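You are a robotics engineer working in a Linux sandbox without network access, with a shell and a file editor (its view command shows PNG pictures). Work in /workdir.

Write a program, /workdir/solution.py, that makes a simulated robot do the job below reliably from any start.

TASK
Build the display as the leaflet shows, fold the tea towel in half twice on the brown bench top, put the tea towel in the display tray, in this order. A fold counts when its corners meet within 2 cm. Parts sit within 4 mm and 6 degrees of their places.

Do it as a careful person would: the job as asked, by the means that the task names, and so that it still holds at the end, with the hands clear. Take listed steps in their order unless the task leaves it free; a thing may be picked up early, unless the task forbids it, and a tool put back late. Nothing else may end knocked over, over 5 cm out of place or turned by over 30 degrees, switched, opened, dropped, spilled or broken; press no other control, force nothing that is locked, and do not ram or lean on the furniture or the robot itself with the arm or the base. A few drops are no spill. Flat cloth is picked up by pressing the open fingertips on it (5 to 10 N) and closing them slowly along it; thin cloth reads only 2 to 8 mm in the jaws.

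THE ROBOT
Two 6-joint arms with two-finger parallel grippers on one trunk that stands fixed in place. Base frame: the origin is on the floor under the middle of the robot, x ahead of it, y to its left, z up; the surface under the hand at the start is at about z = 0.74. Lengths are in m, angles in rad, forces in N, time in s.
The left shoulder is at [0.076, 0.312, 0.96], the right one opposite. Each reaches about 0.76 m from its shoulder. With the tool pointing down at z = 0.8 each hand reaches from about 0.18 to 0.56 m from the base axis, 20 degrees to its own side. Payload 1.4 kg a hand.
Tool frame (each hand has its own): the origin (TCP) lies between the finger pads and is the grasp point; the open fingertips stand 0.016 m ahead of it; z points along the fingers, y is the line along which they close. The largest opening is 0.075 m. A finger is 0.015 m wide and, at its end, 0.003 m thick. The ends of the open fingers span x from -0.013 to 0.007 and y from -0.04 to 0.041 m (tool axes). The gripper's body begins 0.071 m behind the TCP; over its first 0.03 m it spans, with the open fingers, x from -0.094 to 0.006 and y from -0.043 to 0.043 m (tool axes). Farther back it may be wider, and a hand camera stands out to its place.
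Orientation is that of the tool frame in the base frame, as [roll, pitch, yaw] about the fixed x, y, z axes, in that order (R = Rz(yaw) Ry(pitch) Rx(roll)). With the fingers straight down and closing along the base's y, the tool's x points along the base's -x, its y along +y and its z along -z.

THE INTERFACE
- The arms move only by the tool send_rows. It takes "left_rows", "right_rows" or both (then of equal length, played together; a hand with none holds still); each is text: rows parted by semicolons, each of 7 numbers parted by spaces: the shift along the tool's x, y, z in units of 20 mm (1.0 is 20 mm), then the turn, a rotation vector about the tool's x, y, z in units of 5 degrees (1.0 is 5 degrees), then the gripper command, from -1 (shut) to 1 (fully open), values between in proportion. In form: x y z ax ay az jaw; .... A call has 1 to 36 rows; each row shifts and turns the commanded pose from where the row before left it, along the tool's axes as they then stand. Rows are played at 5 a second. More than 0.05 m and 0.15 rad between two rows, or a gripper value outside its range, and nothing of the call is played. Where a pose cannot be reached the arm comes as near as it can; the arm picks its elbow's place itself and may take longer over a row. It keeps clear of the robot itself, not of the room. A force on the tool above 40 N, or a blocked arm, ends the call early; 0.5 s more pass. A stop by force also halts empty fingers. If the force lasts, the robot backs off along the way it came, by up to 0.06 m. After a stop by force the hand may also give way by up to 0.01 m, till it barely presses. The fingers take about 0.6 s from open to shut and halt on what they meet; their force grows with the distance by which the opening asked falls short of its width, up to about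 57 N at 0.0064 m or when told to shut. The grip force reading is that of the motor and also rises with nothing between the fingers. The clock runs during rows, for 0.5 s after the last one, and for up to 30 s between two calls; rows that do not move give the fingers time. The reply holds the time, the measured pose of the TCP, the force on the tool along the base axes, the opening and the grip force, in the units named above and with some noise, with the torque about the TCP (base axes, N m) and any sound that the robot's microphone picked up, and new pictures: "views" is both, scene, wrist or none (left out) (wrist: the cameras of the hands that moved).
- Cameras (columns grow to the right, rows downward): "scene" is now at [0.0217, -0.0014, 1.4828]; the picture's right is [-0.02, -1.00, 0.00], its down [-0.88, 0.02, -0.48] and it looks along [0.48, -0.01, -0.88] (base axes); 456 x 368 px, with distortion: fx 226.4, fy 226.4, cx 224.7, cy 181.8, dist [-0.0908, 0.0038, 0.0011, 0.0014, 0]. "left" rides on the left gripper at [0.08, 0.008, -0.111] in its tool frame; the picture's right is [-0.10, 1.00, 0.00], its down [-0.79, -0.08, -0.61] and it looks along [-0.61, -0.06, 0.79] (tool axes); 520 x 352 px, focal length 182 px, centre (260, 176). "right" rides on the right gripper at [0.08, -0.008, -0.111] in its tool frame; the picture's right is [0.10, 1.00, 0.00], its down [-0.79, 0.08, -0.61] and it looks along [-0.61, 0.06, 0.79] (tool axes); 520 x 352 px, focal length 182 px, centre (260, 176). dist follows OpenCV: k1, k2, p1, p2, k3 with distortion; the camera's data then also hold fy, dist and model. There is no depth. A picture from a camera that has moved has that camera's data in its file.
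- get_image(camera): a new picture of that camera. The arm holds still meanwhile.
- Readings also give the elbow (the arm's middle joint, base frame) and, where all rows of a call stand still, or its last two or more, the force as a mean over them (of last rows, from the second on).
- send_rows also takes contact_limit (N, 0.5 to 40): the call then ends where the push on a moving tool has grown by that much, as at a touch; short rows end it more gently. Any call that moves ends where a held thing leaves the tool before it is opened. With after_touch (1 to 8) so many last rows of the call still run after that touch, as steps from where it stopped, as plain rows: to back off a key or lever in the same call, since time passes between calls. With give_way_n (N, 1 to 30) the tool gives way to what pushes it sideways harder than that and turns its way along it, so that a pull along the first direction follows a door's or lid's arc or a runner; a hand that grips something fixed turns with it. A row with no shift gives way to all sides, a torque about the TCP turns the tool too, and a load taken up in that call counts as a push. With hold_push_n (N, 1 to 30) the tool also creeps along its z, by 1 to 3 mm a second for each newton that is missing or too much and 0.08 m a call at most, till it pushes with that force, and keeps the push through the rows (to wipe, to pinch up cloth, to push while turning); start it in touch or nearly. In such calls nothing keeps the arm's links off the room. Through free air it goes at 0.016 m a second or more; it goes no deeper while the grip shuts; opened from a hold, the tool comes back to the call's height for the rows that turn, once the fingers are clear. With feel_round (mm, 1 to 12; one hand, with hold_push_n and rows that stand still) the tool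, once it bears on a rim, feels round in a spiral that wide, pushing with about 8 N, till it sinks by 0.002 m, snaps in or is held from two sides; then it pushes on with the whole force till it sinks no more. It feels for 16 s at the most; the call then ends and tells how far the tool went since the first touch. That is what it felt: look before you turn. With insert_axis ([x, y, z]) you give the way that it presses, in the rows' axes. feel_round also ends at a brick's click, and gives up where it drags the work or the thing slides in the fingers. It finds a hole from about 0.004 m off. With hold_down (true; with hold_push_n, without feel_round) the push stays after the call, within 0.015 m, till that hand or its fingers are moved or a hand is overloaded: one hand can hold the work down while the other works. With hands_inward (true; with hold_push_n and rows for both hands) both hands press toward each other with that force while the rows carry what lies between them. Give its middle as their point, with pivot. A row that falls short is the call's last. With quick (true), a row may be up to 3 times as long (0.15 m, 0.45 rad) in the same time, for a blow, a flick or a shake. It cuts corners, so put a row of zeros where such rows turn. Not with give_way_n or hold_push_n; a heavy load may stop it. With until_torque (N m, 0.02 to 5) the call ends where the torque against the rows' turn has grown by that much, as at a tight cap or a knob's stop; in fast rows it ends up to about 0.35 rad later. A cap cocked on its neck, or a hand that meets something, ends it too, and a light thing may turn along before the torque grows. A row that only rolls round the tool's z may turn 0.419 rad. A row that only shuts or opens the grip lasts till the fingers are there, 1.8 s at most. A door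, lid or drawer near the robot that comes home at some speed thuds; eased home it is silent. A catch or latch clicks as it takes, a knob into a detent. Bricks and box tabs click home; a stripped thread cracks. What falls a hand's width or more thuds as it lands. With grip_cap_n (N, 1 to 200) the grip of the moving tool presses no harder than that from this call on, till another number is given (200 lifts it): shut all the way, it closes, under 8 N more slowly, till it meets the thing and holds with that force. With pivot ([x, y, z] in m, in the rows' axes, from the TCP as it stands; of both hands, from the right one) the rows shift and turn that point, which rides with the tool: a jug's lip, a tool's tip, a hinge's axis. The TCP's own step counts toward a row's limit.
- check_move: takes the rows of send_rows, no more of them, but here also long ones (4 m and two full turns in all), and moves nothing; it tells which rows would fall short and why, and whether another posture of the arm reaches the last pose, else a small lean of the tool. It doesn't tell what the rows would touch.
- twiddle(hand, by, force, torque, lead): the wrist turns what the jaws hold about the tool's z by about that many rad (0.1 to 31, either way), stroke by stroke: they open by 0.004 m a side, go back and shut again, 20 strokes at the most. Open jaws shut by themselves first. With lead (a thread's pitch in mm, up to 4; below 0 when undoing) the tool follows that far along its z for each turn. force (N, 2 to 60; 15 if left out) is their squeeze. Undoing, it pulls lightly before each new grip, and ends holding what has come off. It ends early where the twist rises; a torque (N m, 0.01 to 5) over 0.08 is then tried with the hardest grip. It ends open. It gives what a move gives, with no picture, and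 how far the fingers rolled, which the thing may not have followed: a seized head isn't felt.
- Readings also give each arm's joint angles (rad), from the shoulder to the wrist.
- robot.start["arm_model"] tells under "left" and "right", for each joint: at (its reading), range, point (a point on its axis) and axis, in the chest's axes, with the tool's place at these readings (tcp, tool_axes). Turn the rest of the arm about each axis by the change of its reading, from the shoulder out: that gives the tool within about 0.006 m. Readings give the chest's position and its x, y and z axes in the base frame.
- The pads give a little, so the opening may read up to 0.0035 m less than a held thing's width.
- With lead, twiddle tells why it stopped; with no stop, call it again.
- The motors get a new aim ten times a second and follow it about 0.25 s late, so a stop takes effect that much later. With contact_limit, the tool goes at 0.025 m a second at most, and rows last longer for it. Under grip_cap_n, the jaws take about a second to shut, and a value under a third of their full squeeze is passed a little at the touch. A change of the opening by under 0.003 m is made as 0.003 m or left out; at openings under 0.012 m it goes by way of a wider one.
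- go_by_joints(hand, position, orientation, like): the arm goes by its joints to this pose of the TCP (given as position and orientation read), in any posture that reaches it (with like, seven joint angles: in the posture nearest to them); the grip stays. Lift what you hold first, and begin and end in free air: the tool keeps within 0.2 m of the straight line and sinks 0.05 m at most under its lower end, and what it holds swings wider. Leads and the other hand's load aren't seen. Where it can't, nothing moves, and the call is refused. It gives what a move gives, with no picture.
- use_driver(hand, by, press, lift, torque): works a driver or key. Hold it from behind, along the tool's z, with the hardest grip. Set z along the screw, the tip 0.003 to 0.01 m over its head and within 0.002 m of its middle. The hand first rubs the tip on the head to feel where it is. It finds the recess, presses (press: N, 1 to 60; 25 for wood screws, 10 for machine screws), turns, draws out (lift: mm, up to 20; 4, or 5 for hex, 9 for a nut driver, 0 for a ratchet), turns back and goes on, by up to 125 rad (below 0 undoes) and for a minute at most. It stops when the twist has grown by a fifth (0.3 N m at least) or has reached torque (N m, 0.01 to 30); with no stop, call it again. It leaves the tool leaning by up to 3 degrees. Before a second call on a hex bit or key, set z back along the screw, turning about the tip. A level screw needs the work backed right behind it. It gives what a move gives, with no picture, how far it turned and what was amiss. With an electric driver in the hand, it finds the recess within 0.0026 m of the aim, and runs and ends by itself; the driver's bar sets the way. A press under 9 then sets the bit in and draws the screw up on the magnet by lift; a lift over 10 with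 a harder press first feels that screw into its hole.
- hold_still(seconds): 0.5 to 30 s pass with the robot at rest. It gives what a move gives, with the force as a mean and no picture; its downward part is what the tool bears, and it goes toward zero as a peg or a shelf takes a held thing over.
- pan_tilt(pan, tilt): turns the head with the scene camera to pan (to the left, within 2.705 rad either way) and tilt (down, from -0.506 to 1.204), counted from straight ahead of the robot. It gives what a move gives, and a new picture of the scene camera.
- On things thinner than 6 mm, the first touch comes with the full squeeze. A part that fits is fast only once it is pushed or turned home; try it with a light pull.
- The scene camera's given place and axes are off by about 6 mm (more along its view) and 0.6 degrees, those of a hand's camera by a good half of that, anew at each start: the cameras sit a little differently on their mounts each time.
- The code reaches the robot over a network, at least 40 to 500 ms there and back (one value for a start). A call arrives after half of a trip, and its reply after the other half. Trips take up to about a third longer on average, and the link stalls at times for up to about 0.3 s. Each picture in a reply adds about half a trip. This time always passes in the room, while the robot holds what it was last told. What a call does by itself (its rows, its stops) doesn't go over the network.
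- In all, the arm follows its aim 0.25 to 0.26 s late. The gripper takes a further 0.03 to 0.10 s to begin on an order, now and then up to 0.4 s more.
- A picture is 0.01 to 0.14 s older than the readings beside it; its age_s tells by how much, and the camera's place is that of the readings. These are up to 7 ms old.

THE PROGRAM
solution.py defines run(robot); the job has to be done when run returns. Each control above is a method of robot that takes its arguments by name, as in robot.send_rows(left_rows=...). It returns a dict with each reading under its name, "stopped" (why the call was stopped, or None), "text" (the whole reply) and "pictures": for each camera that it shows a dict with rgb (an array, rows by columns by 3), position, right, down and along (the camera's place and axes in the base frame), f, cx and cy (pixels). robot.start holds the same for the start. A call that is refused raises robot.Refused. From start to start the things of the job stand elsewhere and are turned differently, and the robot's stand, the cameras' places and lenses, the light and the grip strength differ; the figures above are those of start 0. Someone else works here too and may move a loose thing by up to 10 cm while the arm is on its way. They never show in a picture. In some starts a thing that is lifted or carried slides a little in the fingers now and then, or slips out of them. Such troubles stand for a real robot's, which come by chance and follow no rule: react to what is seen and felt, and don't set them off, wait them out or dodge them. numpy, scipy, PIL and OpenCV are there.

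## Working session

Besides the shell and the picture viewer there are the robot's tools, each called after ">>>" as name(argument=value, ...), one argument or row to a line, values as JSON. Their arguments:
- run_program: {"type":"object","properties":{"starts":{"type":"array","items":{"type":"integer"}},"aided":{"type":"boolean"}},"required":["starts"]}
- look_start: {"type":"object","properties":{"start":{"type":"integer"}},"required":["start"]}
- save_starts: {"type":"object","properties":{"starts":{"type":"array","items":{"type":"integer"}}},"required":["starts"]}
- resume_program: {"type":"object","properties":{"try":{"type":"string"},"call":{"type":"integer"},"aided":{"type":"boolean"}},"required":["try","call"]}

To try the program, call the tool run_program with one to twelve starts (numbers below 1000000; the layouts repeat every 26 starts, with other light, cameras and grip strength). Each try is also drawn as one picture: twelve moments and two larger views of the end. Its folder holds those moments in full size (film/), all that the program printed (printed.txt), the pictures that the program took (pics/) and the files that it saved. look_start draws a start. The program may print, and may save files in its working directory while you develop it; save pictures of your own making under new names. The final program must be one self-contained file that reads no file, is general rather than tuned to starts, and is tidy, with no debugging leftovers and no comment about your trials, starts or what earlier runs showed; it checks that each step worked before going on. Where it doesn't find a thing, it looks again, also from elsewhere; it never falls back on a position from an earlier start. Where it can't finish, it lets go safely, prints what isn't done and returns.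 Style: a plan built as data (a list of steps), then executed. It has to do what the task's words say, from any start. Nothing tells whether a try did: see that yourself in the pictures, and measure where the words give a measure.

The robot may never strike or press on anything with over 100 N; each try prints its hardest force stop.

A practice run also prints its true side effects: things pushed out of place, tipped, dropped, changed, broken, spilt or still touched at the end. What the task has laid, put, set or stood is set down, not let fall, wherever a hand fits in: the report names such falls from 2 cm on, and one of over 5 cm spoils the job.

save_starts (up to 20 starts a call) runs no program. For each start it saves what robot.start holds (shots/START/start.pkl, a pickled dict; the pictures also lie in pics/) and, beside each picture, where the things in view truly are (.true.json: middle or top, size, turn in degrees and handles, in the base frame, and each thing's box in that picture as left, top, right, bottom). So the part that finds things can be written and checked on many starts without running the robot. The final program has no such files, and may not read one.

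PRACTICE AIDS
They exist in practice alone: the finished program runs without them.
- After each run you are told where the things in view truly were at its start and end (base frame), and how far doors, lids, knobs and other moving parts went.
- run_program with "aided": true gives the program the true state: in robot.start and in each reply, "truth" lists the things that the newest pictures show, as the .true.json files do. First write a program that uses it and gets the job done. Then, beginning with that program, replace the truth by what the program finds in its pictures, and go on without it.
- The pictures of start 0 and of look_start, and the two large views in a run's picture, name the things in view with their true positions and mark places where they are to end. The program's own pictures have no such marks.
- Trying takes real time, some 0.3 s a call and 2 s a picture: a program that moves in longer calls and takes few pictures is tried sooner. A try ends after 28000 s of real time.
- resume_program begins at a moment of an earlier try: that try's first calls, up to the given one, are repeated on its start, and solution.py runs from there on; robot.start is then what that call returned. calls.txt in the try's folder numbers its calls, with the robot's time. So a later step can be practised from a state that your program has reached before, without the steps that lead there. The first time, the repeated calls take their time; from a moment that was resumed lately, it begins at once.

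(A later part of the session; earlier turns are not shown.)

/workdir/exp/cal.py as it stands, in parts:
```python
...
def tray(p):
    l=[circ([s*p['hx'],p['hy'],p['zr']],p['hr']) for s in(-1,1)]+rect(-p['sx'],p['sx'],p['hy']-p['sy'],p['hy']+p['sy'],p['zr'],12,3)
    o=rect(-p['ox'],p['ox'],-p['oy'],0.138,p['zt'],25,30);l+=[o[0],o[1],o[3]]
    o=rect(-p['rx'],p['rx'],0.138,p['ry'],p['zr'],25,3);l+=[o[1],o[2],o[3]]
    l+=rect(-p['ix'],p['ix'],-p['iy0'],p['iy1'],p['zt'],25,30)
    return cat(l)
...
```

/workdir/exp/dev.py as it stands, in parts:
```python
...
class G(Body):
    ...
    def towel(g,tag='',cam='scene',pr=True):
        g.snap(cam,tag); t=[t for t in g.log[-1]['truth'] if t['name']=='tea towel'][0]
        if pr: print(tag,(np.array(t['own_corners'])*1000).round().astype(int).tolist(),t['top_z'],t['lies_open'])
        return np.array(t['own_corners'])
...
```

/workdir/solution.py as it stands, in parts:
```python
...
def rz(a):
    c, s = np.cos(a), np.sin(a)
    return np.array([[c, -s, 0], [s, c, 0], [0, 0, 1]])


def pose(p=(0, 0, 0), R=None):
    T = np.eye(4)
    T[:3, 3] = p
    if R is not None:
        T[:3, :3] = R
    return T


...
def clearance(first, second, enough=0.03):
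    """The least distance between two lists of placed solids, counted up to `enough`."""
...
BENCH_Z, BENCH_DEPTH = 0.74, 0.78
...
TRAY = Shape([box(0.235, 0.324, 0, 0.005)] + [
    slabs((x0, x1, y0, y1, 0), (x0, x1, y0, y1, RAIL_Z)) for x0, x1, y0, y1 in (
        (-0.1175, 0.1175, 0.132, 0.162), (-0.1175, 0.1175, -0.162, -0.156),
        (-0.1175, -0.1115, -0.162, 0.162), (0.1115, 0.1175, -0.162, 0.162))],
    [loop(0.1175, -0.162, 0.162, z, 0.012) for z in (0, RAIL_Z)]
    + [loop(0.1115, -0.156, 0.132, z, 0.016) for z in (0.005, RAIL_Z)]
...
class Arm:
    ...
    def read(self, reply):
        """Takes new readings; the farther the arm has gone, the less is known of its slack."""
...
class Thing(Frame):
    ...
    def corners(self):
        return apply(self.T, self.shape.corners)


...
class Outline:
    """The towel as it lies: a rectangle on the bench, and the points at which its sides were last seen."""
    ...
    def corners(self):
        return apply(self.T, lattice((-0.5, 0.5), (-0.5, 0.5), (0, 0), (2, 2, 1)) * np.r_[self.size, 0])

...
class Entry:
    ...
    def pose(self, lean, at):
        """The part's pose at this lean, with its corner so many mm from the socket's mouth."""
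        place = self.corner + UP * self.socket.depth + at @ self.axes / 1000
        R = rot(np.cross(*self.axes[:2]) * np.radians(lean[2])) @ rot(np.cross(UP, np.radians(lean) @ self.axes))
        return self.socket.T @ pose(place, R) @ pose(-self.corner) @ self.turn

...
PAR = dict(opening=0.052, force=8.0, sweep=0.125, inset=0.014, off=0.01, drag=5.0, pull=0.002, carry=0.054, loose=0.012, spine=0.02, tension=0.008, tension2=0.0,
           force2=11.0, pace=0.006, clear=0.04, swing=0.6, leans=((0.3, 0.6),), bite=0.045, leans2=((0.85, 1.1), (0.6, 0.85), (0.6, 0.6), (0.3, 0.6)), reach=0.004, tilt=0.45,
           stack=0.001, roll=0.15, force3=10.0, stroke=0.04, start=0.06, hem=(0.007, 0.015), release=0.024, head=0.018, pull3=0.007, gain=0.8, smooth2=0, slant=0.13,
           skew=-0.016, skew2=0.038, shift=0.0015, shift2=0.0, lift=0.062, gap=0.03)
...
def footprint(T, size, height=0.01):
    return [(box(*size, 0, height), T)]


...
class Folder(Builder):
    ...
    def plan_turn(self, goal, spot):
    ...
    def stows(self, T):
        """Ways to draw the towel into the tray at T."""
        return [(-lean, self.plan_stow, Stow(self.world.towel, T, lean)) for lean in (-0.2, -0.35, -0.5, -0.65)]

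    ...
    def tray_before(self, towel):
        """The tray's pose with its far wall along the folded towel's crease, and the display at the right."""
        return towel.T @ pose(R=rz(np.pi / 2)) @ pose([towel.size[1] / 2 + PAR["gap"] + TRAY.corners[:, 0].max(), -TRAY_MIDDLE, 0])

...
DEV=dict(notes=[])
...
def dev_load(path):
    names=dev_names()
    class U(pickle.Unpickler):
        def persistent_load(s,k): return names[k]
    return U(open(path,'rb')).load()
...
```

>>> run_program(
  starts=[312,313,315,317,319,320,324,326,331,332,334,337],
  aided=true,
)

```text
start 312: the program ran to its end; ended at 1564 s after 662 calls; force stops 0; side effects: none; picture: runs/062_start312/film.png
truly, at the start (base frame, m): display tray middle [0.516, -0.34, 0.754], turned -53.0 degrees; sign post middle [0.56, 0.523, 0.799], turned 166.0 degrees; sign post middle [0.549, 0.48, 0.799], turned 166.0 degrees; dark green sign middle [0.363, 0.565, 0.765], turned 139.0 degrees; cream label block middle [0.317, 0.4, 0.763], turned -12.0 degrees; little woven hoop middle [0.534, 0.417, 0.788], turned -104.0 degrees; tea towel middle [0.445, 0.11, 0.741], its own corners [[0.279, -0.123, 0.741], [0.596, -0.127, 0.745], [0.604, 0.335, 0.741], [0.287, 0.338, 0.741]], 100% lying open; brown bench top top [0.63, 0.1, 0.74], turned -90.0 degrees; display tray top [0.506, -0.348, 0.745], turned -53.0 degrees; post block middle [0.546, 0.465, 0.751], turned -104.0 degrees
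truly, at the end (base frame, m): display tray middle [0.339, -0.004, 0.754], turned 176.0 degrees; tea towel middle [0.333, 0.014, 0.752], its own corners [[0.406, -0.084, 0.746], [0.401, -0.102, 0.754], [0.412, -0.095, 0.747], [0.407, -0.08, 0.748]], 26% lying open; brown bench top top [0.63, 0.1, 0.74], turned -90.0 degrees
4:26 5:47 6:116 7:179 8:239 9:310 10:371  T2,0,0  D p 60,150,47 /0 | p -60,149,47 /0 | s -1,150,107 0/0 | l -1,150,23 0/0 | h -1,150,158 0/0
11:388 12:407 13:421  x7 a -6 0 3 3 -1 T60,40 x-12 a -4 1 2 1 -3 a -3 -4 w 2.2 8.0 L0.3 s125 z15,0  481 F1 W7 3,-4 -2,-4 t19 0.53
15:481 16:495  x3 a 8 12 12 14 14 a 2 -3 i15 i15 m0 w 7.4 6.8 L0.8 s125 z2,8  540 F2 W13 -8,-3 -6,0 -2,5 0,8 t39 0.26 0321
18:540 19:554 20:600  a -5 -4 w 4.0 3.2 L-0.3 s0Trouble when trying to lay the towel in the tray: the towel is not to be seen
Trouble when trying to lay the towel in the tray: the towel is not to be seen
Trouble when trying to lay the towel in the tray: the towel is not to be seen
Trouble when trying to lay the towel in the tray: the towel is not to be seen
Trouble when trying to lay the towel in the tray: the towel is not to be seen
calls 662 sim 1563s real 1898s cpu 132s

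start 313: the program ran to its end; ended at 1387 s after 727 calls; force stops 0; side effects: none; picture: runs/062_start313/film.png
truly, at the start (base frame, m): display tray middle [0.551, -0.407, 0.754], turned 26.0 degrees; sign post middle [0.496, 0.45, 0.799], turned -173.0 degrees; sign post middle [0.502, 0.405, 0.799], turned -173.0 degrees; dark green sign middle [0.62, 0.601, 0.765], turned -9.0 degrees; cream label block middle [0.385, 0.36, 0.763], turned -76.0 degrees; little woven hoop middle [0.51, 0.341, 0.788], turned -83.0 degrees; tea towel middle [0.541, 0.031, 0.741], its own corners [[0.374, -0.201, 0.741], [0.691, -0.206, 0.745], [0.701, 0.255, 0.741], [0.384, 0.26, 0.741]], 100% lying open; brown bench top top [0.68, 0.05, 0.74], turned -90.0 degrees; display tray top [0.556, -0.418, 0.745], turned 26.0 degrees; post block middle [0.504, 0.39, 0.751], turned -83.0 degrees
truly, at the end (base frame, m): display tray middle [0.357, 0.0, 0.754], turned 176.0 degrees; tea towel middle [0.35, 0.009, 0.752], its own corners [[0.419, -0.098, 0.746], [0.412, -0.105, 0.755], [0.422, -0.104, 0.749], [0.418, -0.093, 0.748]], 26% lying open; brown bench top top [0.68, 0.05, 0.74], turned -90.0 degrees; post block middle [0.501, 0.389, 0.751], turned -85.0 degrees
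4:26 5:47    104 False -7,-3,-2.7 6,6,-0.2 23,14,1.0 28,21,1.5 22,37,-8.6
   125 False 22,37,-8.6 -7,-4,-2.7 2,4,-1.6 18,7,0.8 24,8,2.8 22,20,-1.8 6,24,-15.4
6:154 7:214 8:270 Trouble when trying to fit the sign: something has left the left hand
9:362  [410 right lead 3]Trouble when trying to fit the hoop: the hoop cannot be led to its place
10:440  T1,-1,0  D p 60,149,47 /0 | p -60,149,47 /0 | s -0,148,107 0/0 | l -0,150,23 0/0 | h -0,148,158 0/0
11:457 12:476 13:490  x-4 a -1 -0 3 0 -5 T60,24 x-11 a -1 1 3 1 -5 a -3 -3 w 2.2 3.5 L0.3 s125 z14,0  549 F1 W8 1,-4 -2,-5 t18 0.54
15:549 16:563  x3 a 9 11 11 13 14 a 1 -1 i14 i15 m0 w 6.4 6.4 L0.8 s125 z3,7  608 F2 W15 -10,-1 -5,4 -5,6 0,11 t42 0.27 0321
18:608 19:622  [661 right lead 3]20:663  a -2 -9 w 4.1 2.9 L-0.3 s0Trouble when trying to lay the towel in the tray: the towel is not to be seen
Trouble when trying to lay the towel in the tray: the towel is not to be seen
Trouble when trying to lay the towel in the tray: the towel is not to be seen
Trouble when trying to lay the towel in the tray: the towel is not to be seen
Trouble when trying to lay the towel in the tray: the towel is not to be seen
calls 727 sim 1387s real 1795s cpu 139s

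start 315: the program ran to its end; ended at 1086 s after 558 calls; force stops 0; side effects: none; picture: runs/062_start315/film.png
truly, at the start (base frame, m): display tray middle [0.502, -0.433, 0.754], turned 29.0 degrees; sign post middle [0.595, 0.437, 0.799], turned -177.0 degrees; sign post middle [0.598, 0.393, 0.799], turned -177.0 degrees; dark green sign middle [0.327, 0.401, 0.765], turned -114.0 degrees; cream label block middle [0.436, 0.314, 0.763], turned -56.0 degrees; little woven hoop middle [0.602, 0.328, 0.788], turned -87.0 degrees; tea towel middle [0.375, 0.009, 0.741], its own corners [[0.199, -0.216, 0.741], [0.515, -0.234, 0.745], [0.544, 0.226, 0.741], [0.227, 0.244, 0.741]], 100% lying open; brown bench top top [0.58, 0.0, 0.74], turned -90.0 degrees; display tray top [0.508, -0.443, 0.745], turned 29.0 degrees; post block middle [0.599, 0.378, 0.751], turned -87.0 degrees; display leaflet middle [0.688, 0.004, 0.873], turned -96.0 degrees
truly, at the end (base frame, m): dark green sign middle [0.546, -0.497, 0.861], turned 90.0 degrees; little woven hoop middle [0.546, -0.497, 0.912], turned 90.0 degrees; tea towel middle [0.34, -0.007, 0.747], its own corners [[0.399, -0.121, 0.741], [0.412, -0.111, 0.751], [0.414, -0.115, 0.743], [0.413, -0.117, 0.741]], 27% lying open; brown bench top top [0.58, 0.0, 0.74], turned -90.0 degrees
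4:26 5:49 6:112 7:173 8:229 9:295 10:359  T0,0,0  D p 60,149,47 /0 | p -60,149,47 /0 | s -0,150,107 0/0 | l -0,149,23 1/0 | h -0,149,158 0/0
11:377 12:399 13:412  x6 a -12 -3 2 4 2 T-60,-40 x17 a 3 11 15 16 13 a -4 -4 w 2.2 4.0 L0.3 s65 z17,7  471 F1 W7 1,-3 -3,-4 t19 0.54
15:471 16:485  x-2 a 9 12 12 14 15 a 2 -1 i13 i14 m-2 w 2.2 6.5 L0.3 s125 z5,12  530 F2 W19 -13,-3 -2,4 -12,-9 -1,-2 t32 0.27 0321
18:530 Trouble when trying to push the folded towel back: no way to make room for the tray
Trouble when trying to push the folded towel back: no way to make room for the tray
Trouble when trying to push the folded towel back: no way to make room for the tray
Trouble when trying to push the folded towel back: no way to make room for the tray
Trouble when trying to push the folded towel back: no way to make room for the tray
calls 558 sim 1086s real 1351s cpu 117s

start 317: the program ran to its end; ended at 1244 s after 681 calls; force stops 0; side effects: none; picture: runs/062_start317/film.png
truly, at the start (base frame, m): display tray middle [0.487, -0.419, 0.754], turned 94.0 degrees; sign post middle [0.598, 0.338, 0.799], turned 147.0 degrees; sign post middle [0.574, 0.3, 0.799], turned 147.0 degrees; dark green sign middle [0.434, 0.357, 0.765], turned -108.0 degrees; cream label block middle [0.314, 0.221, 0.763], turned 167.0 degrees; little woven hoop middle [0.539, 0.246, 0.788], turned -123.0 degrees; tea towel middle [0.445, -0.04, 0.741], its own corners [[0.279, -0.273, 0.741], [0.596, -0.277, 0.745], [0.604, 0.185, 0.741], [0.287, 0.188, 0.741]], 100% lying open; brown bench top top [0.63, -0.05, 0.74], turned -90.0 degrees; display tray top [0.499, -0.418, 0.745], turned 94.0 degrees; post block middle [0.566, 0.287, 0.751], turned -123.0 degrees
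truly, at the end (base frame, m): display tray middle [0.339, -0.011, 0.754], turned 178.0 degrees; tea towel middle [0.322, 0.002, 0.753], its own corners [[0.381, -0.1, 0.746], [0.396, -0.101, 0.755], [0.382, -0.118, 0.749], [0.383, -0.112, 0.747]], 25% lying open; brown bench top top [0.63, -0.05, 0.74], turned -90.0 degrees
4:26 5:46    102 False -6,-3,-3.1 5,4,-2.2 28,12,-0.6 34,19,0.7 32,33,-5.9
6:133 7:195 8:255 9:320 10:384  T1,-1,0  D p 60,150,47 /0 | p -60,151,47 /0 | s 0,150,107 0/0 | l 0,150,23 1/0 | h 0,150,158 0/0
11:402 12:424 13:438  x-1 a -3 2 4 3 -4 T60,40 x-9 a -3 2 4 2 -3 a -3 -3 w 2.2 2.2 L0.3 s125 z17,0  497 F1 W10 -3,-8 -4,-8 t21 0.54
15:497 16:510  x1 a 11 14 15 17 18 a 1 -3 i16 i17 m1 w 5.6 2.2 L0.8 s125 z5,2  556 F2 W22 -5,14 11,17 -16,0 0,2 t38 0.26 0321
18:556 19:570 20:617  a -4 -5 w 4.3 6.1 L-0.3 s0Trouble when trying to lay the towel in the tray: the towel is not to be seen
Trouble when trying to lay the towel in the tray: the towel is not to be seen
Trouble when trying to lay the towel in the tray: the towel is not to be seen
Trouble when trying to lay the towel in the tray: the towel is not to be seen
Trouble when trying to lay the towel in the tray: the towel is not to be seen
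calls 681 sim 1244s real 1601s cpu 129s

start 319: the program ran to its end; ended at 1291 s after 667 calls; force stops 0; side effects: none; picture: runs/062_start319/film.png
truly, at the start (base frame, m): display tray middle [0.54, -0.397, 0.754], turned 119.0 degrees; sign post middle [0.475, 0.465, 0.799], turned 168.0 degrees; sign post middle [0.466, 0.421, 0.799], turned 168.0 degrees; dark green sign middle [0.368, 0.418, 0.765], turned -106.0 degrees; cream label block middle [0.707, 0.38, 0.763], turned 108.0 degrees; little woven hoop middle [0.452, 0.357, 0.788], turned -102.0 degrees; tea towel middle [0.445, 0.06, 0.741], its own corners [[0.279, -0.173, 0.741], [0.596, -0.177, 0.745], [0.604, 0.285, 0.741], [0.287, 0.288, 0.741]], 100% lying open; brown bench top top [0.63, 0.05, 0.74], turned -90.0 degrees; display tray top [0.55, -0.391, 0.745], turned 119.0 degrees; post block middle [0.463, 0.406, 0.751], turned -102.0 degrees
truly, at the end (base frame, m): display tray middle [0.327, -0.006, 0.754], turned 176.0 degrees; tea towel middle [0.329, -0.001, 0.751], its own corners [[0.403, -0.096, 0.746], [0.366, -0.122, 0.755], [0.366, -0.127, 0.746], [0.392, -0.116, 0.746]], 27% lying open; brown bench top top [0.63, 0.05, 0.74], turned -90.0 degrees
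4:26 5:46 6:117 7:176 8:232 9:301    352 False -1,-3,-1.3 4,16,-1.5 2,18,-3.0 -15,25,-21.2
10:377  T2,0,1  D p 60,150,47 /0 | p -60,151,47 /0 | s 0,151,107 0/0 | l 0,150,23 0/0 | h 1,152,158 0/0
11:394 12:416 13:430  x9 a -9 -2 2 2 -2 T60,24 x-7 a -8 -2 2 2 -1 a -2 -6 w 2.5 3.0 L0.3 s125 z16,3  489 F1 W8 0,-6 -3,-5 t19 0.54
15:489 16:503  x-2 a 10 13 12 13 13 a 2 -4 i14 i14 m0 w 1.5 2.2 L0.8 s125 z5,1  550 F2 W40 -37,16 -13,7 -18,11 6,3 t47 0.26 0321
18:550 19:564 20:603  a 6 -14 w 6.0 2.5 L-0.3 s0Trouble when trying to lay the towel in the tray: the towel is not to be seen
Trouble when trying to lay the towel in the tray: the towel is not to be seen
Trouble when trying to lay the towel in the tray: the towel is not to be seen
Trouble when trying to lay the towel in the tray: the towel is not to be seen
Trouble when trying to lay the towel in the tray: the towel is not to be seen
calls 667 sim 1291s real 1728s cpu 137s

start 320: the program ran to its end; ended at 1505 s after 684 calls; force stops 0; side effects: none; picture: runs/062_start320/film.png
truly, at the start (base frame, m): display tray middle [0.445, -0.388, 0.754], turned 3.0 degrees; sign post middle [0.481, 0.457, 0.799], turned -144.0 degrees; sign post middle [0.508, 0.42, 0.799], turned -144.0 degrees; dark green sign middle [0.281, 0.523, 0.765], turned 113.0 degrees; cream label block middle [0.288, 0.334, 0.763], turned 30.0 degrees; little woven hoop middle [0.546, 0.368, 0.788], turned -54.0 degrees; tea towel middle [0.422, 0.04, 0.741], its own corners [[0.258, -0.194, 0.741], [0.574, -0.196, 0.745], [0.58, 0.265, 0.741], [0.263, 0.267, 0.741]], 100% lying open; brown bench top top [0.58, 0.05, 0.74], turned -90.0 degrees; display tray top [0.446, -0.4, 0.745], turned 3.0 degrees; post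 block middle [0.517, 0.408, 0.751], turned -54.0 degrees
truly, at the end (base frame, m): display tray middle [0.301, -0.014, 0.754], turned 179.0 degrees; tea towel middle [0.308, 0.005, 0.75], its own corners [[0.374, -0.104, 0.746], [0.379, -0.101, 0.755], [0.393, -0.094, 0.747], [0.387, -0.099, 0.746]], 27% lying open; brown bench top top [0.58, 0.05, 0.74], turned -90.0 degrees; post block middle [0.516, 0.408, 0.751], turned -54.0 degrees
4:26 5:47 6:110 7:169 8:230 Trouble when trying to fit the sign: something has left the left hand
9:325 10:387  T1,-1,0  D p 60,149,47 /0 | p -60,150,47 /0 | s 0,150,107 0/0 | l 1,150,23 -1/0 | h 0,151,158 -1/0
11:405 12:427 13:442  x6 a -8 -2 2 1 -3 T60,40 x-13 a -10 -3 1 2 -1 a -3 -3 w 2.2 2.2 L0.3 s125 z15,4  501 F1 W8 1,-4 -2,-5 t18 0.53
15:501 16:515  x-3 a 7 10 10 12 14 a 3 -1 i13 i13 m1 w 2.0 3.4 L0.6 s125 z2,10  560 F2 W18 -13,-3 -1,7 -8,-12 4,-2 t33 0.27 0321
18:560 19:574 20:621  a 1 2 w 4.2 2.8 L-0.5 s0Trouble when trying to lay the towel in the tray: the towel is not to be seen
Trouble when trying to lay the towel in the tray: the towel is not to be seen
Trouble when trying to lay the towel in the tray: the towel is not to be seen
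Trouble when trying to lay the towel in the tray: the towel is not to be seen
Trouble when trying to lay the towel in the tray: the towel is not to be seen
calls 684 sim 1505s real 1846s cpu 135s

start 324: the program ran to its end; ended at 1468 s after 697 calls; force stops 0; side effects: none; picture: runs/062_start324/film.png
truly, at the start (base frame, m): display tray middle [0.426, -0.482, 0.754], turned 85.0 degrees; sign post middle [0.509, 0.353, 0.799], turned 156.0 degrees; sign post middle [0.49, 0.312, 0.799], turned 156.0 degrees; dark green sign middle [0.321, 0.248, 0.765], turned -9.0 degrees; cream label block middle [0.272, 0.389, 0.763], turned 69.0 degrees; little woven hoop middle [0.464, 0.252, 0.788], turned -114.0 degrees; tea towel middle [0.395, -0.04, 0.741], its own corners [[0.229, -0.273, 0.741], [0.546, -0.277, 0.745], [0.554, 0.185, 0.741], [0.237, 0.188, 0.741]], 100% lying open; brown bench top top [0.58, -0.05, 0.74], turned -90.0 degrees; display tray top [0.438, -0.483, 0.745], turned 85.0 degrees; post block middle [0.484, 0.298, 0.751], turned -114.0 degrees
truly, at the end (base frame, m): display tray middle [0.331, -0.012, 0.754], turned -178.0 degrees; tea towel middle [0.323, 0.001, 0.753], its own corners [[0.392, -0.101, 0.746], [0.386, -0.112, 0.753], [0.404, -0.109, 0.746], [0.368, -0.107, 0.746]], 26% lying open; brown bench top top [0.58, -0.05, 0.74], turned -90.0 degrees
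4:24 5:44 6:112 7:170 8:227 Trouble when trying to fit the sign: something has left the left hand
9:314    366 False -0,-4,-2.0 1,9,-2.3 2,16,-4.1 3,16,-3.3 8,14,-5.1 10,13,-6.8 12,14,-7.6
10:405  T3,-2,0  D p 61,150,47 /0 | p -59,150,47 /0 | s 1,149,107 0/0 | l 1,150,23 0/0 | h 1,149,158 0/0
11:422 12:442 13:456  x9 a -9 -3 -2 -2 -5 T60,40 x-10 a -3 -2 -3 -4 -8 a -1 -2 w 2.3 2.3 L0.3 s125 z16,5  515 F1 W9 -1,-7 -1,-7 t18 0.54
15:515 16:529  x2 a 10 13 13 14 15 a 2 -1 i14 i14 m-2 w 4.7 4.6 L0.8 s125 z1,12  574 F2 W26 12,10 -7,8 -6,5 -25,3 t33 0.28 0231
18:574 19:588 20:635  a -2 1 w 3.8 3.8 L-0.3 s0Trouble when trying to lay the towel in the tray: the towel is not to be seen
Trouble when trying to lay the towel in the tray: the towel is not to be seen
Trouble when trying to lay the towel in the tray: the towel is not to be seen
Trouble when trying to lay the towel in the tray: the towel is not to be seen
Trouble when trying to lay the towel in the tray: the towel is not to be seen
calls 697 sim 1468s real 1907s cpu 138s

start 326: the program ran to its end; ended at 1453 s after 700 calls; force stops 0; side effects: none; picture: runs/062_start326/film.png
truly, at the start (base frame, m): display tray middle [0.549, -0.425, 0.754], turned 86.0 degrees; sign post middle [0.517, 0.368, 0.799], turned 180.0 degrees; sign post middle [0.517, 0.323, 0.799], turned 180.0 degrees; dark green sign middle [0.338, 0.4, 0.765], turned 83.0 degrees; cream label block middle [0.651, 0.366, 0.763], turned -142.0 degrees; little woven hoop middle [0.517, 0.258, 0.788], turned -90.0 degrees; tea towel middle [0.445, -0.04, 0.741], its own corners [[0.279, -0.273, 0.741], [0.596, -0.277, 0.745], [0.604, 0.185, 0.741], [0.287, 0.188, 0.741]], 100% lying open; brown bench top top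 [0.63, -0.05, 0.74], turned -90.0 degrees; post block middle [0.517, 0.308, 0.751], turned -90.0 degrees
truly, at the end (base frame, m): display tray middle [0.343, -0.052, 0.754], turned -172.0 degrees; tea towel middle [0.338, -0.034, 0.75], its own corners [[0.419, -0.134, 0.746], [0.424, -0.117, 0.756], [0.433, -0.121, 0.749], [0.44, -0.127, 0.746]], 27% lying open; brown bench top top [0.63, -0.05, 0.74], turned -90.0 degrees
4:26 5:44 Trouble when trying to fit the label: the right hand missed the label
6:152 7:209 8:265    320 False -1,4,-2.8 -2,-6,-2.6 8,-8,0.7 -1,-11,0.3 2,-11,-1.3 3,-11,-2.3
9:348 10:407  T3,-3,0 T2,-2,0  D p 59,151,47 /0 | p -61,150,47 /0 | s -1,150,107 0/0 | l -1,150,23 1/0 | h -1,150,158 1/0
11:441 12:463 13:477  x-6 a -4 2 3 2 -3 T60,40 x-12 a -5 1 3 2 -1 a -3 -2 w 6.9 6.7 L0.3 s125 z15,0  536 F1 W8 -1,-6 0,-6 t19 0.53
15:536 16:550  x3 a 10 13 13 14 15 a 3 0 i13 i13 m-2 w 2.1 2.5 L0.8 s125 z11,15  597 F2 W28 -13,2 -10,5 7,-15 10,-11 t35 0.29 0321
18:597 19:611 20:635  a -5 -2 w 5.1 7.6 L-0.2 s0Trouble when trying to lay the towel in the tray: the towel is not to be seen
Trouble when trying to lay the towel in the tray: the towel is not to be seen
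Trouble when trying to lay the towel in the tray: the towel is not to be seen
Trouble when trying to lay the towel in the tray: the towel is not to be seen
Trouble when trying to lay the towel in the tray: the towel is not to be seen
calls 700 sim 1453s real 1868s cpu 149s

start 331: the program ran to its end; ended at 1501 s after 762 calls; force stops 0; side effects: none; picture: runs/062_start331/film.png
truly, at the start (base frame, m): display tray middle [0.517, -0.351, 0.754], turned 17.0 degrees; sign post middle [0.555, 0.574, 0.799], turned -170.0 degrees; sign post middle [0.563, 0.53, 0.799], turned -170.0 degrees; dark green sign middle [0.475, 0.463, 0.765], turned -85.0 degrees; cream label block middle [0.295, 0.384, 0.763], turned 15.0 degrees; little woven hoop middle [0.574, 0.466, 0.788], turned -80.0 degrees; tea towel middle [0.495, 0.118, 0.741], its own corners [[0.347, -0.127, 0.741], [0.663, -0.107, 0.745], [0.637, 0.354, 0.741], [0.321, 0.334, 0.741]], 100% lying open; brown bench top top [0.63, 0.1, 0.74], turned -90.0 degrees; display tray top [0.52, -0.362, 0.745], turned 17.0 degrees; post block middle [0.565, 0.515, 0.751], turned -80.0 degrees
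truly, at the end (base frame, m): display tray middle [0.329, 0.003, 0.754], turned 173.0 degrees; tea towel middle [0.325, 0.008, 0.751], its own corners [[0.371, -0.113, 0.746], [0.387, -0.095, 0.757], [0.383, -0.112, 0.748], [0.38, -0.114, 0.747]], 25% lying open; brown bench top top [0.63, 0.1, 0.74], turned -90.0 degrees
4:26 5:46 6:114    168 False 1,-5,-3.1 0,-3,-4.9 0,-4,-4.6 0,-2,-1.3 -1,-3,-1.7
   187 False -1,-3,-1.7 2,-3,-3.6 1,5,-0.4 3,18,-1.7 4,19,0.5 4,19,-1.9 4,19,-2.1
   208 False 4,19,-2.1 0,-7,-2.0 -0,6,1.1 3,17,-2.4 3,19,0.1 3,18,-2.7 3,19,-2.7
   229 False 3,19,-2.7 0,-3,-2.9 0,3,0.5 3,13,-0.9 3,15,0.8 3,14,-1.6 3,14,-1.8
7:257 8:315 9:382 10:444  T1,7,0 T2,0,1  D p 59,150,47 /0 | p -61,149,47 /0 | s -1,150,107 0/0 | l -2,150,23 0/0 | h -1,151,158 1/0
11:474 12:493 13:507  x7 a -6 -0 3 2 -3 T60,40 x-11 a -10 -2 3 4 1 a -2 -3 w 2.3 2.3 L0.3 s125 z15,0  567 F1 W7 1,-3 -3,-3 t19 0.53
15:567 16:581  x3 a 6 11 11 13 14 a 3 -3 i15 i15 m-3 i15 m1 w 7.3 2.6 L0.8 s125 z6,8  634 F2 W15 -9,5 0,12 -9,-6 0,1 t41 0.27 0321
18:634 19:649  [691 right lead 4]20:698  a 4 -5 w 4.7 3.9 L-0.3 s0Trouble when trying to lay the towel in the tray: the towel is not to be seen
Trouble when trying to lay the towel in the tray: the towel is not to be seen
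Trouble when trying to lay the towel in the tray: the towel is not to be seen
Trouble when trying to lay the towel in the tray: the towel is not to be seen
Trouble when trying to lay the towel in the tray: the towel is not to be seen
calls 762 sim 1500s real 1911s cpu 146s

start 332: the program ran to its end; ended at 1282 s after 641 calls; force stops 0; side effects: none; picture: runs/062_start332/film.png
truly, at the start (base frame, m): display tray middle [0.493, -0.347, 0.754], turned -9.0 degrees; sign post middle [0.448, 0.517, 0.799], turned -149.0 degrees; sign post middle [0.472, 0.479, 0.799], turned -149.0 degrees; dark green sign middle [0.431, 0.616, 0.765], turned 8.0 degrees; cream label block middle [0.296, 0.44, 0.763], turned -83.0 degrees; little woven hoop middle [0.506, 0.423, 0.788], turned -59.0 degrees; tea towel middle [0.464, 0.094, 0.741], its own corners [[0.298, -0.139, 0.741], [0.615, -0.142, 0.745], [0.623, 0.319, 0.741], [0.306, 0.322, 0.741]], 100% lying open; brown bench top top [0.63, 0.1, 0.74], turned -90.0 degrees; display tray top [0.491, -0.359, 0.745], turned -9.0 degrees; post block middle [0.479, 0.466, 0.751], turned -59.0 degrees
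truly, at the end (base frame, m): display tray middle [0.323, -0.01, 0.754], turned 179.0 degrees; tea towel middle [0.321, 0.002, 0.75], its own corners [[0.382, -0.119, 0.746], [0.397, -0.095, 0.755], [0.404, -0.088, 0.749], [0.398, -0.111, 0.746]], 27% lying open; brown bench top top [0.63, 0.1, 0.74], turned -90.0 degrees
4:26 5:47 6:115 7:169 8:225 9:293 10:353  T2,-1,1  D p 60,149,47 /0 | p -59,149,47 /0 | s -0,149,107 0/0 | l 1,150,23 0/0 | h 1,149,158 0/0
11:369 12:391 13:405  x13 a 2 9 10 10 5 T60,40 x-1 a -2 2 2 -1 -7 a -3 -5 w 2.7 2.7 L0.3 s125 z16,0  464 F1 W8 1,-6 4,-6 t18 0.54
15:464 16:478  x3 a 10 13 13 14 16 a 2 -2 i10 i11 m-1 w 2.3 6.5 L0.8 s125 z4,12  523 F2 W17 -10,-6 -7,-8 -4,-5 -1,-7 t27 0.28 0321
18:523 19:537 20:578  a -3 -1 w 8.4 4.2 L-0.5 s0Trouble when trying to lay the towel in the tray: the towel is not to be seen
Trouble when trying to lay the towel in the tray: the towel is not to be seen
Trouble when trying to lay the towel in the tray: the towel is not to be seen
Trouble when trying to lay the towel in the tray: the towel is not to be seen
Trouble when trying to lay the towel in the tray: the towel is not to be seen
calls 641 sim 1282s real 1633s cpu 129s

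start 334: the program ran to its end; ended at 1366 s after 635 calls; force stops 0; side effects: td sign is still touched; picture: runs/062_start334/film.png
truly, at the start (base frame, m): display tray middle [0.492, -0.461, 0.754], turned 81.0 degrees; sign post middle [0.462, 0.382, 0.799], turned -147.0 degrees; sign post middle [0.486, 0.344, 0.799], turned -147.0 degrees; dark green sign middle [0.384, 0.296, 0.765], turned 98.0 degrees; cream label block middle [0.302, 0.365, 0.763], turned 27.0 degrees; little woven hoop middle [0.521, 0.289, 0.788], turned -57.0 degrees; tea towel middle [0.395, -0.04, 0.741], its own corners [[0.229, -0.273, 0.741], [0.546, -0.277, 0.745], [0.554, 0.185, 0.741], [0.237, 0.188, 0.741]], 100% lying open; brown bench top top [0.58, -0.05, 0.74], turned -90.0 degrees; display tray top [0.504, -0.463, 0.745], turned 81.0 degrees; post block middle [0.494, 0.331, 0.751], turned -57.0 degrees; display leaflet middle [0.698, -0.022, 0.873], turned -94.0 degrees
truly, at the end (base frame, m): display tray middle [0.249, -0.009, 0.754], turned 177.0 degrees; tea towel middle [0.252, 0.002, 0.752], its own corners [[0.31, -0.11, 0.746], [0.285, -0.114, 0.757], [0.312, -0.117, 0.747], [0.301, -0.114, 0.747]], 27% lying open; post block middle [0.494, 0.332, 0.751], turned -57.0 degrees
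4:26 5:47 6:107 7:166 8:224 9:289 10:347  T1,-1,1  D p 60,150,47 /0 | p -60,150,47 /0 | s 0,149,107 0/0 | l 1,150,23 0/0 | h 1,148,158 0/0
11:365 12:385 13:399  x3 a -8 -2 3 3 0 T60,24 x-10 a -10 -2 3 4 2 a -2 -3 w 2.8 5.6 L0.3 s95 z16,4  458 F1 W7 1,-6 1,-5 t18 0.53
15:458 16:472  x0 a 8 12 13 15 17 a 3 0 i12 i13 m-0 w 2.1 2.5 L0.6 s95 z4,14  517 F2 W29 -7,4 -23,-1 20,8 4,3 t41 0.28 0321
18:517 19:531 20:571  a -2 -0 w 4.3 4.3 L-0.7 s0Trouble when trying to lay the towel in the tray: the towel is not to be seen
Trouble when trying to lay the towel in the tray: the towel is not to be seen
Trouble when trying to lay the towel in the tray: the towel is not to be seen
Trouble when trying to lay the towel in the tray: the towel is not to be seen
Trouble when trying to lay the towel in the tray: the towel is not to be seen
calls 635 sim 1365s real 1842s cpu 128s

start 337: the program ran to its end; ended at 1400 s after 642 calls; force stops 0; side effects: none; picture: runs/062_start337/film.png
truly, at the start (base frame, m): display tray middle [0.484, -0.41, 0.754], turned -53.0 degrees; sign post middle [0.585, 0.515, 0.799], turned -173.0 degrees; sign post middle [0.591, 0.471, 0.799], turned -173.0 degrees; dark green sign middle [0.343, 0.491, 0.765], turned -102.0 degrees; cream label block middle [0.478, 0.444, 0.763], turned 141.0 degrees; little woven hoop middle [0.598, 0.406, 0.788], turned -83.0 degrees; tea towel middle [0.497, 0.075, 0.741], its own corners [[0.341, -0.165, 0.741], [0.658, -0.155, 0.745], [0.647, 0.306, 0.741], [0.33, 0.297, 0.741]], 100% lying open; brown bench top top [0.68, 0.05, 0.74], turned -90.0 degrees; display tray top [0.475, -0.417, 0.745], turned -53.0 degrees; post block middle [0.592, 0.456, 0.751], turned -83.0 degrees
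truly, at the end (base frame, m): display tray middle [0.348, -0.012, 0.754], turned 178.0 degrees; tea towel middle [0.348, -0.008, 0.751], its own corners [[0.409, -0.128, 0.746], [0.417, -0.106, 0.756], [0.418, -0.107, 0.75], [0.423, -0.117, 0.747]], 26% lying open; brown bench top top [0.68, 0.05, 0.74], turned -90.0 degrees; post block middle [0.591, 0.454, 0.751], turned -82.0 degrees
4:26 5:46 6:112 7:167 8:224 9:291 10:351  T2,0,0  D p 62,149,47 /0 | p -59,149,47 /0 | s 1,150,107 0/0 | l 0,150,23 -1/0 | h 1,150,158 0/0
11:368 12:387 13:401  x5 a -2 -1 3 2 -2 T-60,-40 x17 a 6 14 18 19 15 a -5 -5 w 4.9 3.0 L0.3 s125 z11,0  460 F1 W6 6,0 4,1 t17 0.52
15:460 16:473  x-0 a 3 8 8 10 12 a 3 -2 i5 m0 w 1.7 2.9 L0.8 s125 z10,12  519 F2 W19 -13,-9 0,-1 -9,-15 4,-6 t23 0.28 0321
18:519 19:533 20:579  a -4 -5 w 2.1 3.6 L-0.2 s0Trouble when trying to lay the towel in the tray: the towel is not to be seen
Trouble when trying to lay the towel in the tray: the towel is not to be seen
Trouble when trying to lay the towel in the tray: the towel is not to be seen
Trouble when trying to lay the towel in the tray: the towel is not to be seen
Trouble when trying to lay the towel in the tray: the towel is not to be seen
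calls 642 sim 1400s real 1708s cpu 128s
```

```bash
cd /workdir && ls runs/062_start334/film | tr '\n' ' '; cat > st.py <<'E'
import sys,glob,re,pickle,numpy as np,types
np.set_printoptions(precision=3,suppress=True,linewidth=200)
def state(d,n,src='solution.py'):
    M=types.ModuleType('solution');sys.modules['solution']=M;exec(open(src).read(),M.__dict__);M.DEV['spy']=None
    job,_=M.dev_load('runs/%s/state_%s.pkl'%(d,n));return M,job
E
python3 - <<'E'
from st import *
M,job=state('062_start315',530);w=job.world;globals().update({k:v for k,v in M.__dict__.items() if not k.startswith('__')})
print(w.front,w.towel.middle,w.towel.size,w.leaflet.corners[w.leaflet.corners[:,2]<0.76][:,:2].ravel())
behind = TRAY.corners[:, 0].max() + PAR["gap"] + w.towel.size[1] / 2
job.care=0.4
for x in np.arange(0.245,0.33,0.015):
  for y in (0,-0.04,0.04):
    goal=pose([x+behind,y,BENCH_Z],rz(np.pi/2));before=w.tray.local,w.towel
    w.towel=Outline(goal,w.towel.size);w.tray.local=job.tray_before(w.towel)
    standing=[s for t in (w.leaflet,w.block) for s in t.solids]
    r=[round(clearance(w.tray.solids+footprint(goal,w.towel.size),standing),3),[bool(p(s)) for _,p,s in job.stows(w.tray.T)]]
    w.tray.local,w.towel=before
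    print(round(x,3),y,r,bool(job.plan_turn(goal,(0.075,0.01))))
E
python3 -c "
import cv2,glob,numpy as np
f=sorted(glob.glob('/workdir/runs/062_start334/film/*'))[-2:];print(f)
im=[cv2.imread(x) for x in f];h=520;cv2.imwrite('/workdir/v/a.png',np.hstack([cv2.resize(i,(i.shape[1]*h//i.shape[0],h)) for i in im]))"
```

```text
00_0s.png 01_139s.png 02_308s.png 03_598s.png 04_765s.png 05_979s.png 06_1049s.png 07_1163s.png 08_1246s.png 09_1343s.png 10_1357s.png 11_1366s.png 0.19090452261306534 [ 0.338 -0.002  0.74 ] [0.236 0.171] [ 0.762 -0.211  0.569 -0.191  0.806  0.207  0.613  0.227]
0.245 0 [np.float64(0.013), [False, False, True, True]] True
0.245 -0.04 [np.float64(0.008), [False, True, True, True]] True
0.245 0.04 [np.float64(0.016), [False, True, True, True]] True
0.26 0 [np.float64(-0.0), [False, False, True, True]] True
0.26 -0.04 [np.float64(-0.004), [False, False, True, True]] True
0.26 0.04 [np.float64(0.002), [False, False, True, True]] True
0.275 0 [np.float64(-0.01), [False, True, True, True]] True
0.275 -0.04 [np.float64(-0.01), [False, True, True, True]] True
0.275 0.04 [np.float64(-0.008), [False, True, True, True]] True
0.29 0 [np.float64(-0.01), [False, False, True, True]] True
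0.29 -0.04 [np.float64(-0.01), [False, True, True, True]] True
0.29 0.04 [np.float64(-0.01), [False, True, True, True]] True
0.305 0 [np.float64(-0.01), [False, True, True, True]] True
0.305 -0.04 [np.float64(-0.01), [True, True, True, True]] True
0.305 0.04 [np.float64(-0.01), [True, True, True, True]] True
0.32 0 [np.float64(-0.01), [False, True, True, True]] True
0.32 -0.04 [np.float64(-0.01), [False, True, True, True]] True
0.32 0.04 [np.float64(-0.01), [False, True, True, True]] True
['/workdir/runs/062_start334/film/10_1357s.png', '/workdir/runs/062_start334/film/11_1366s.png']
```

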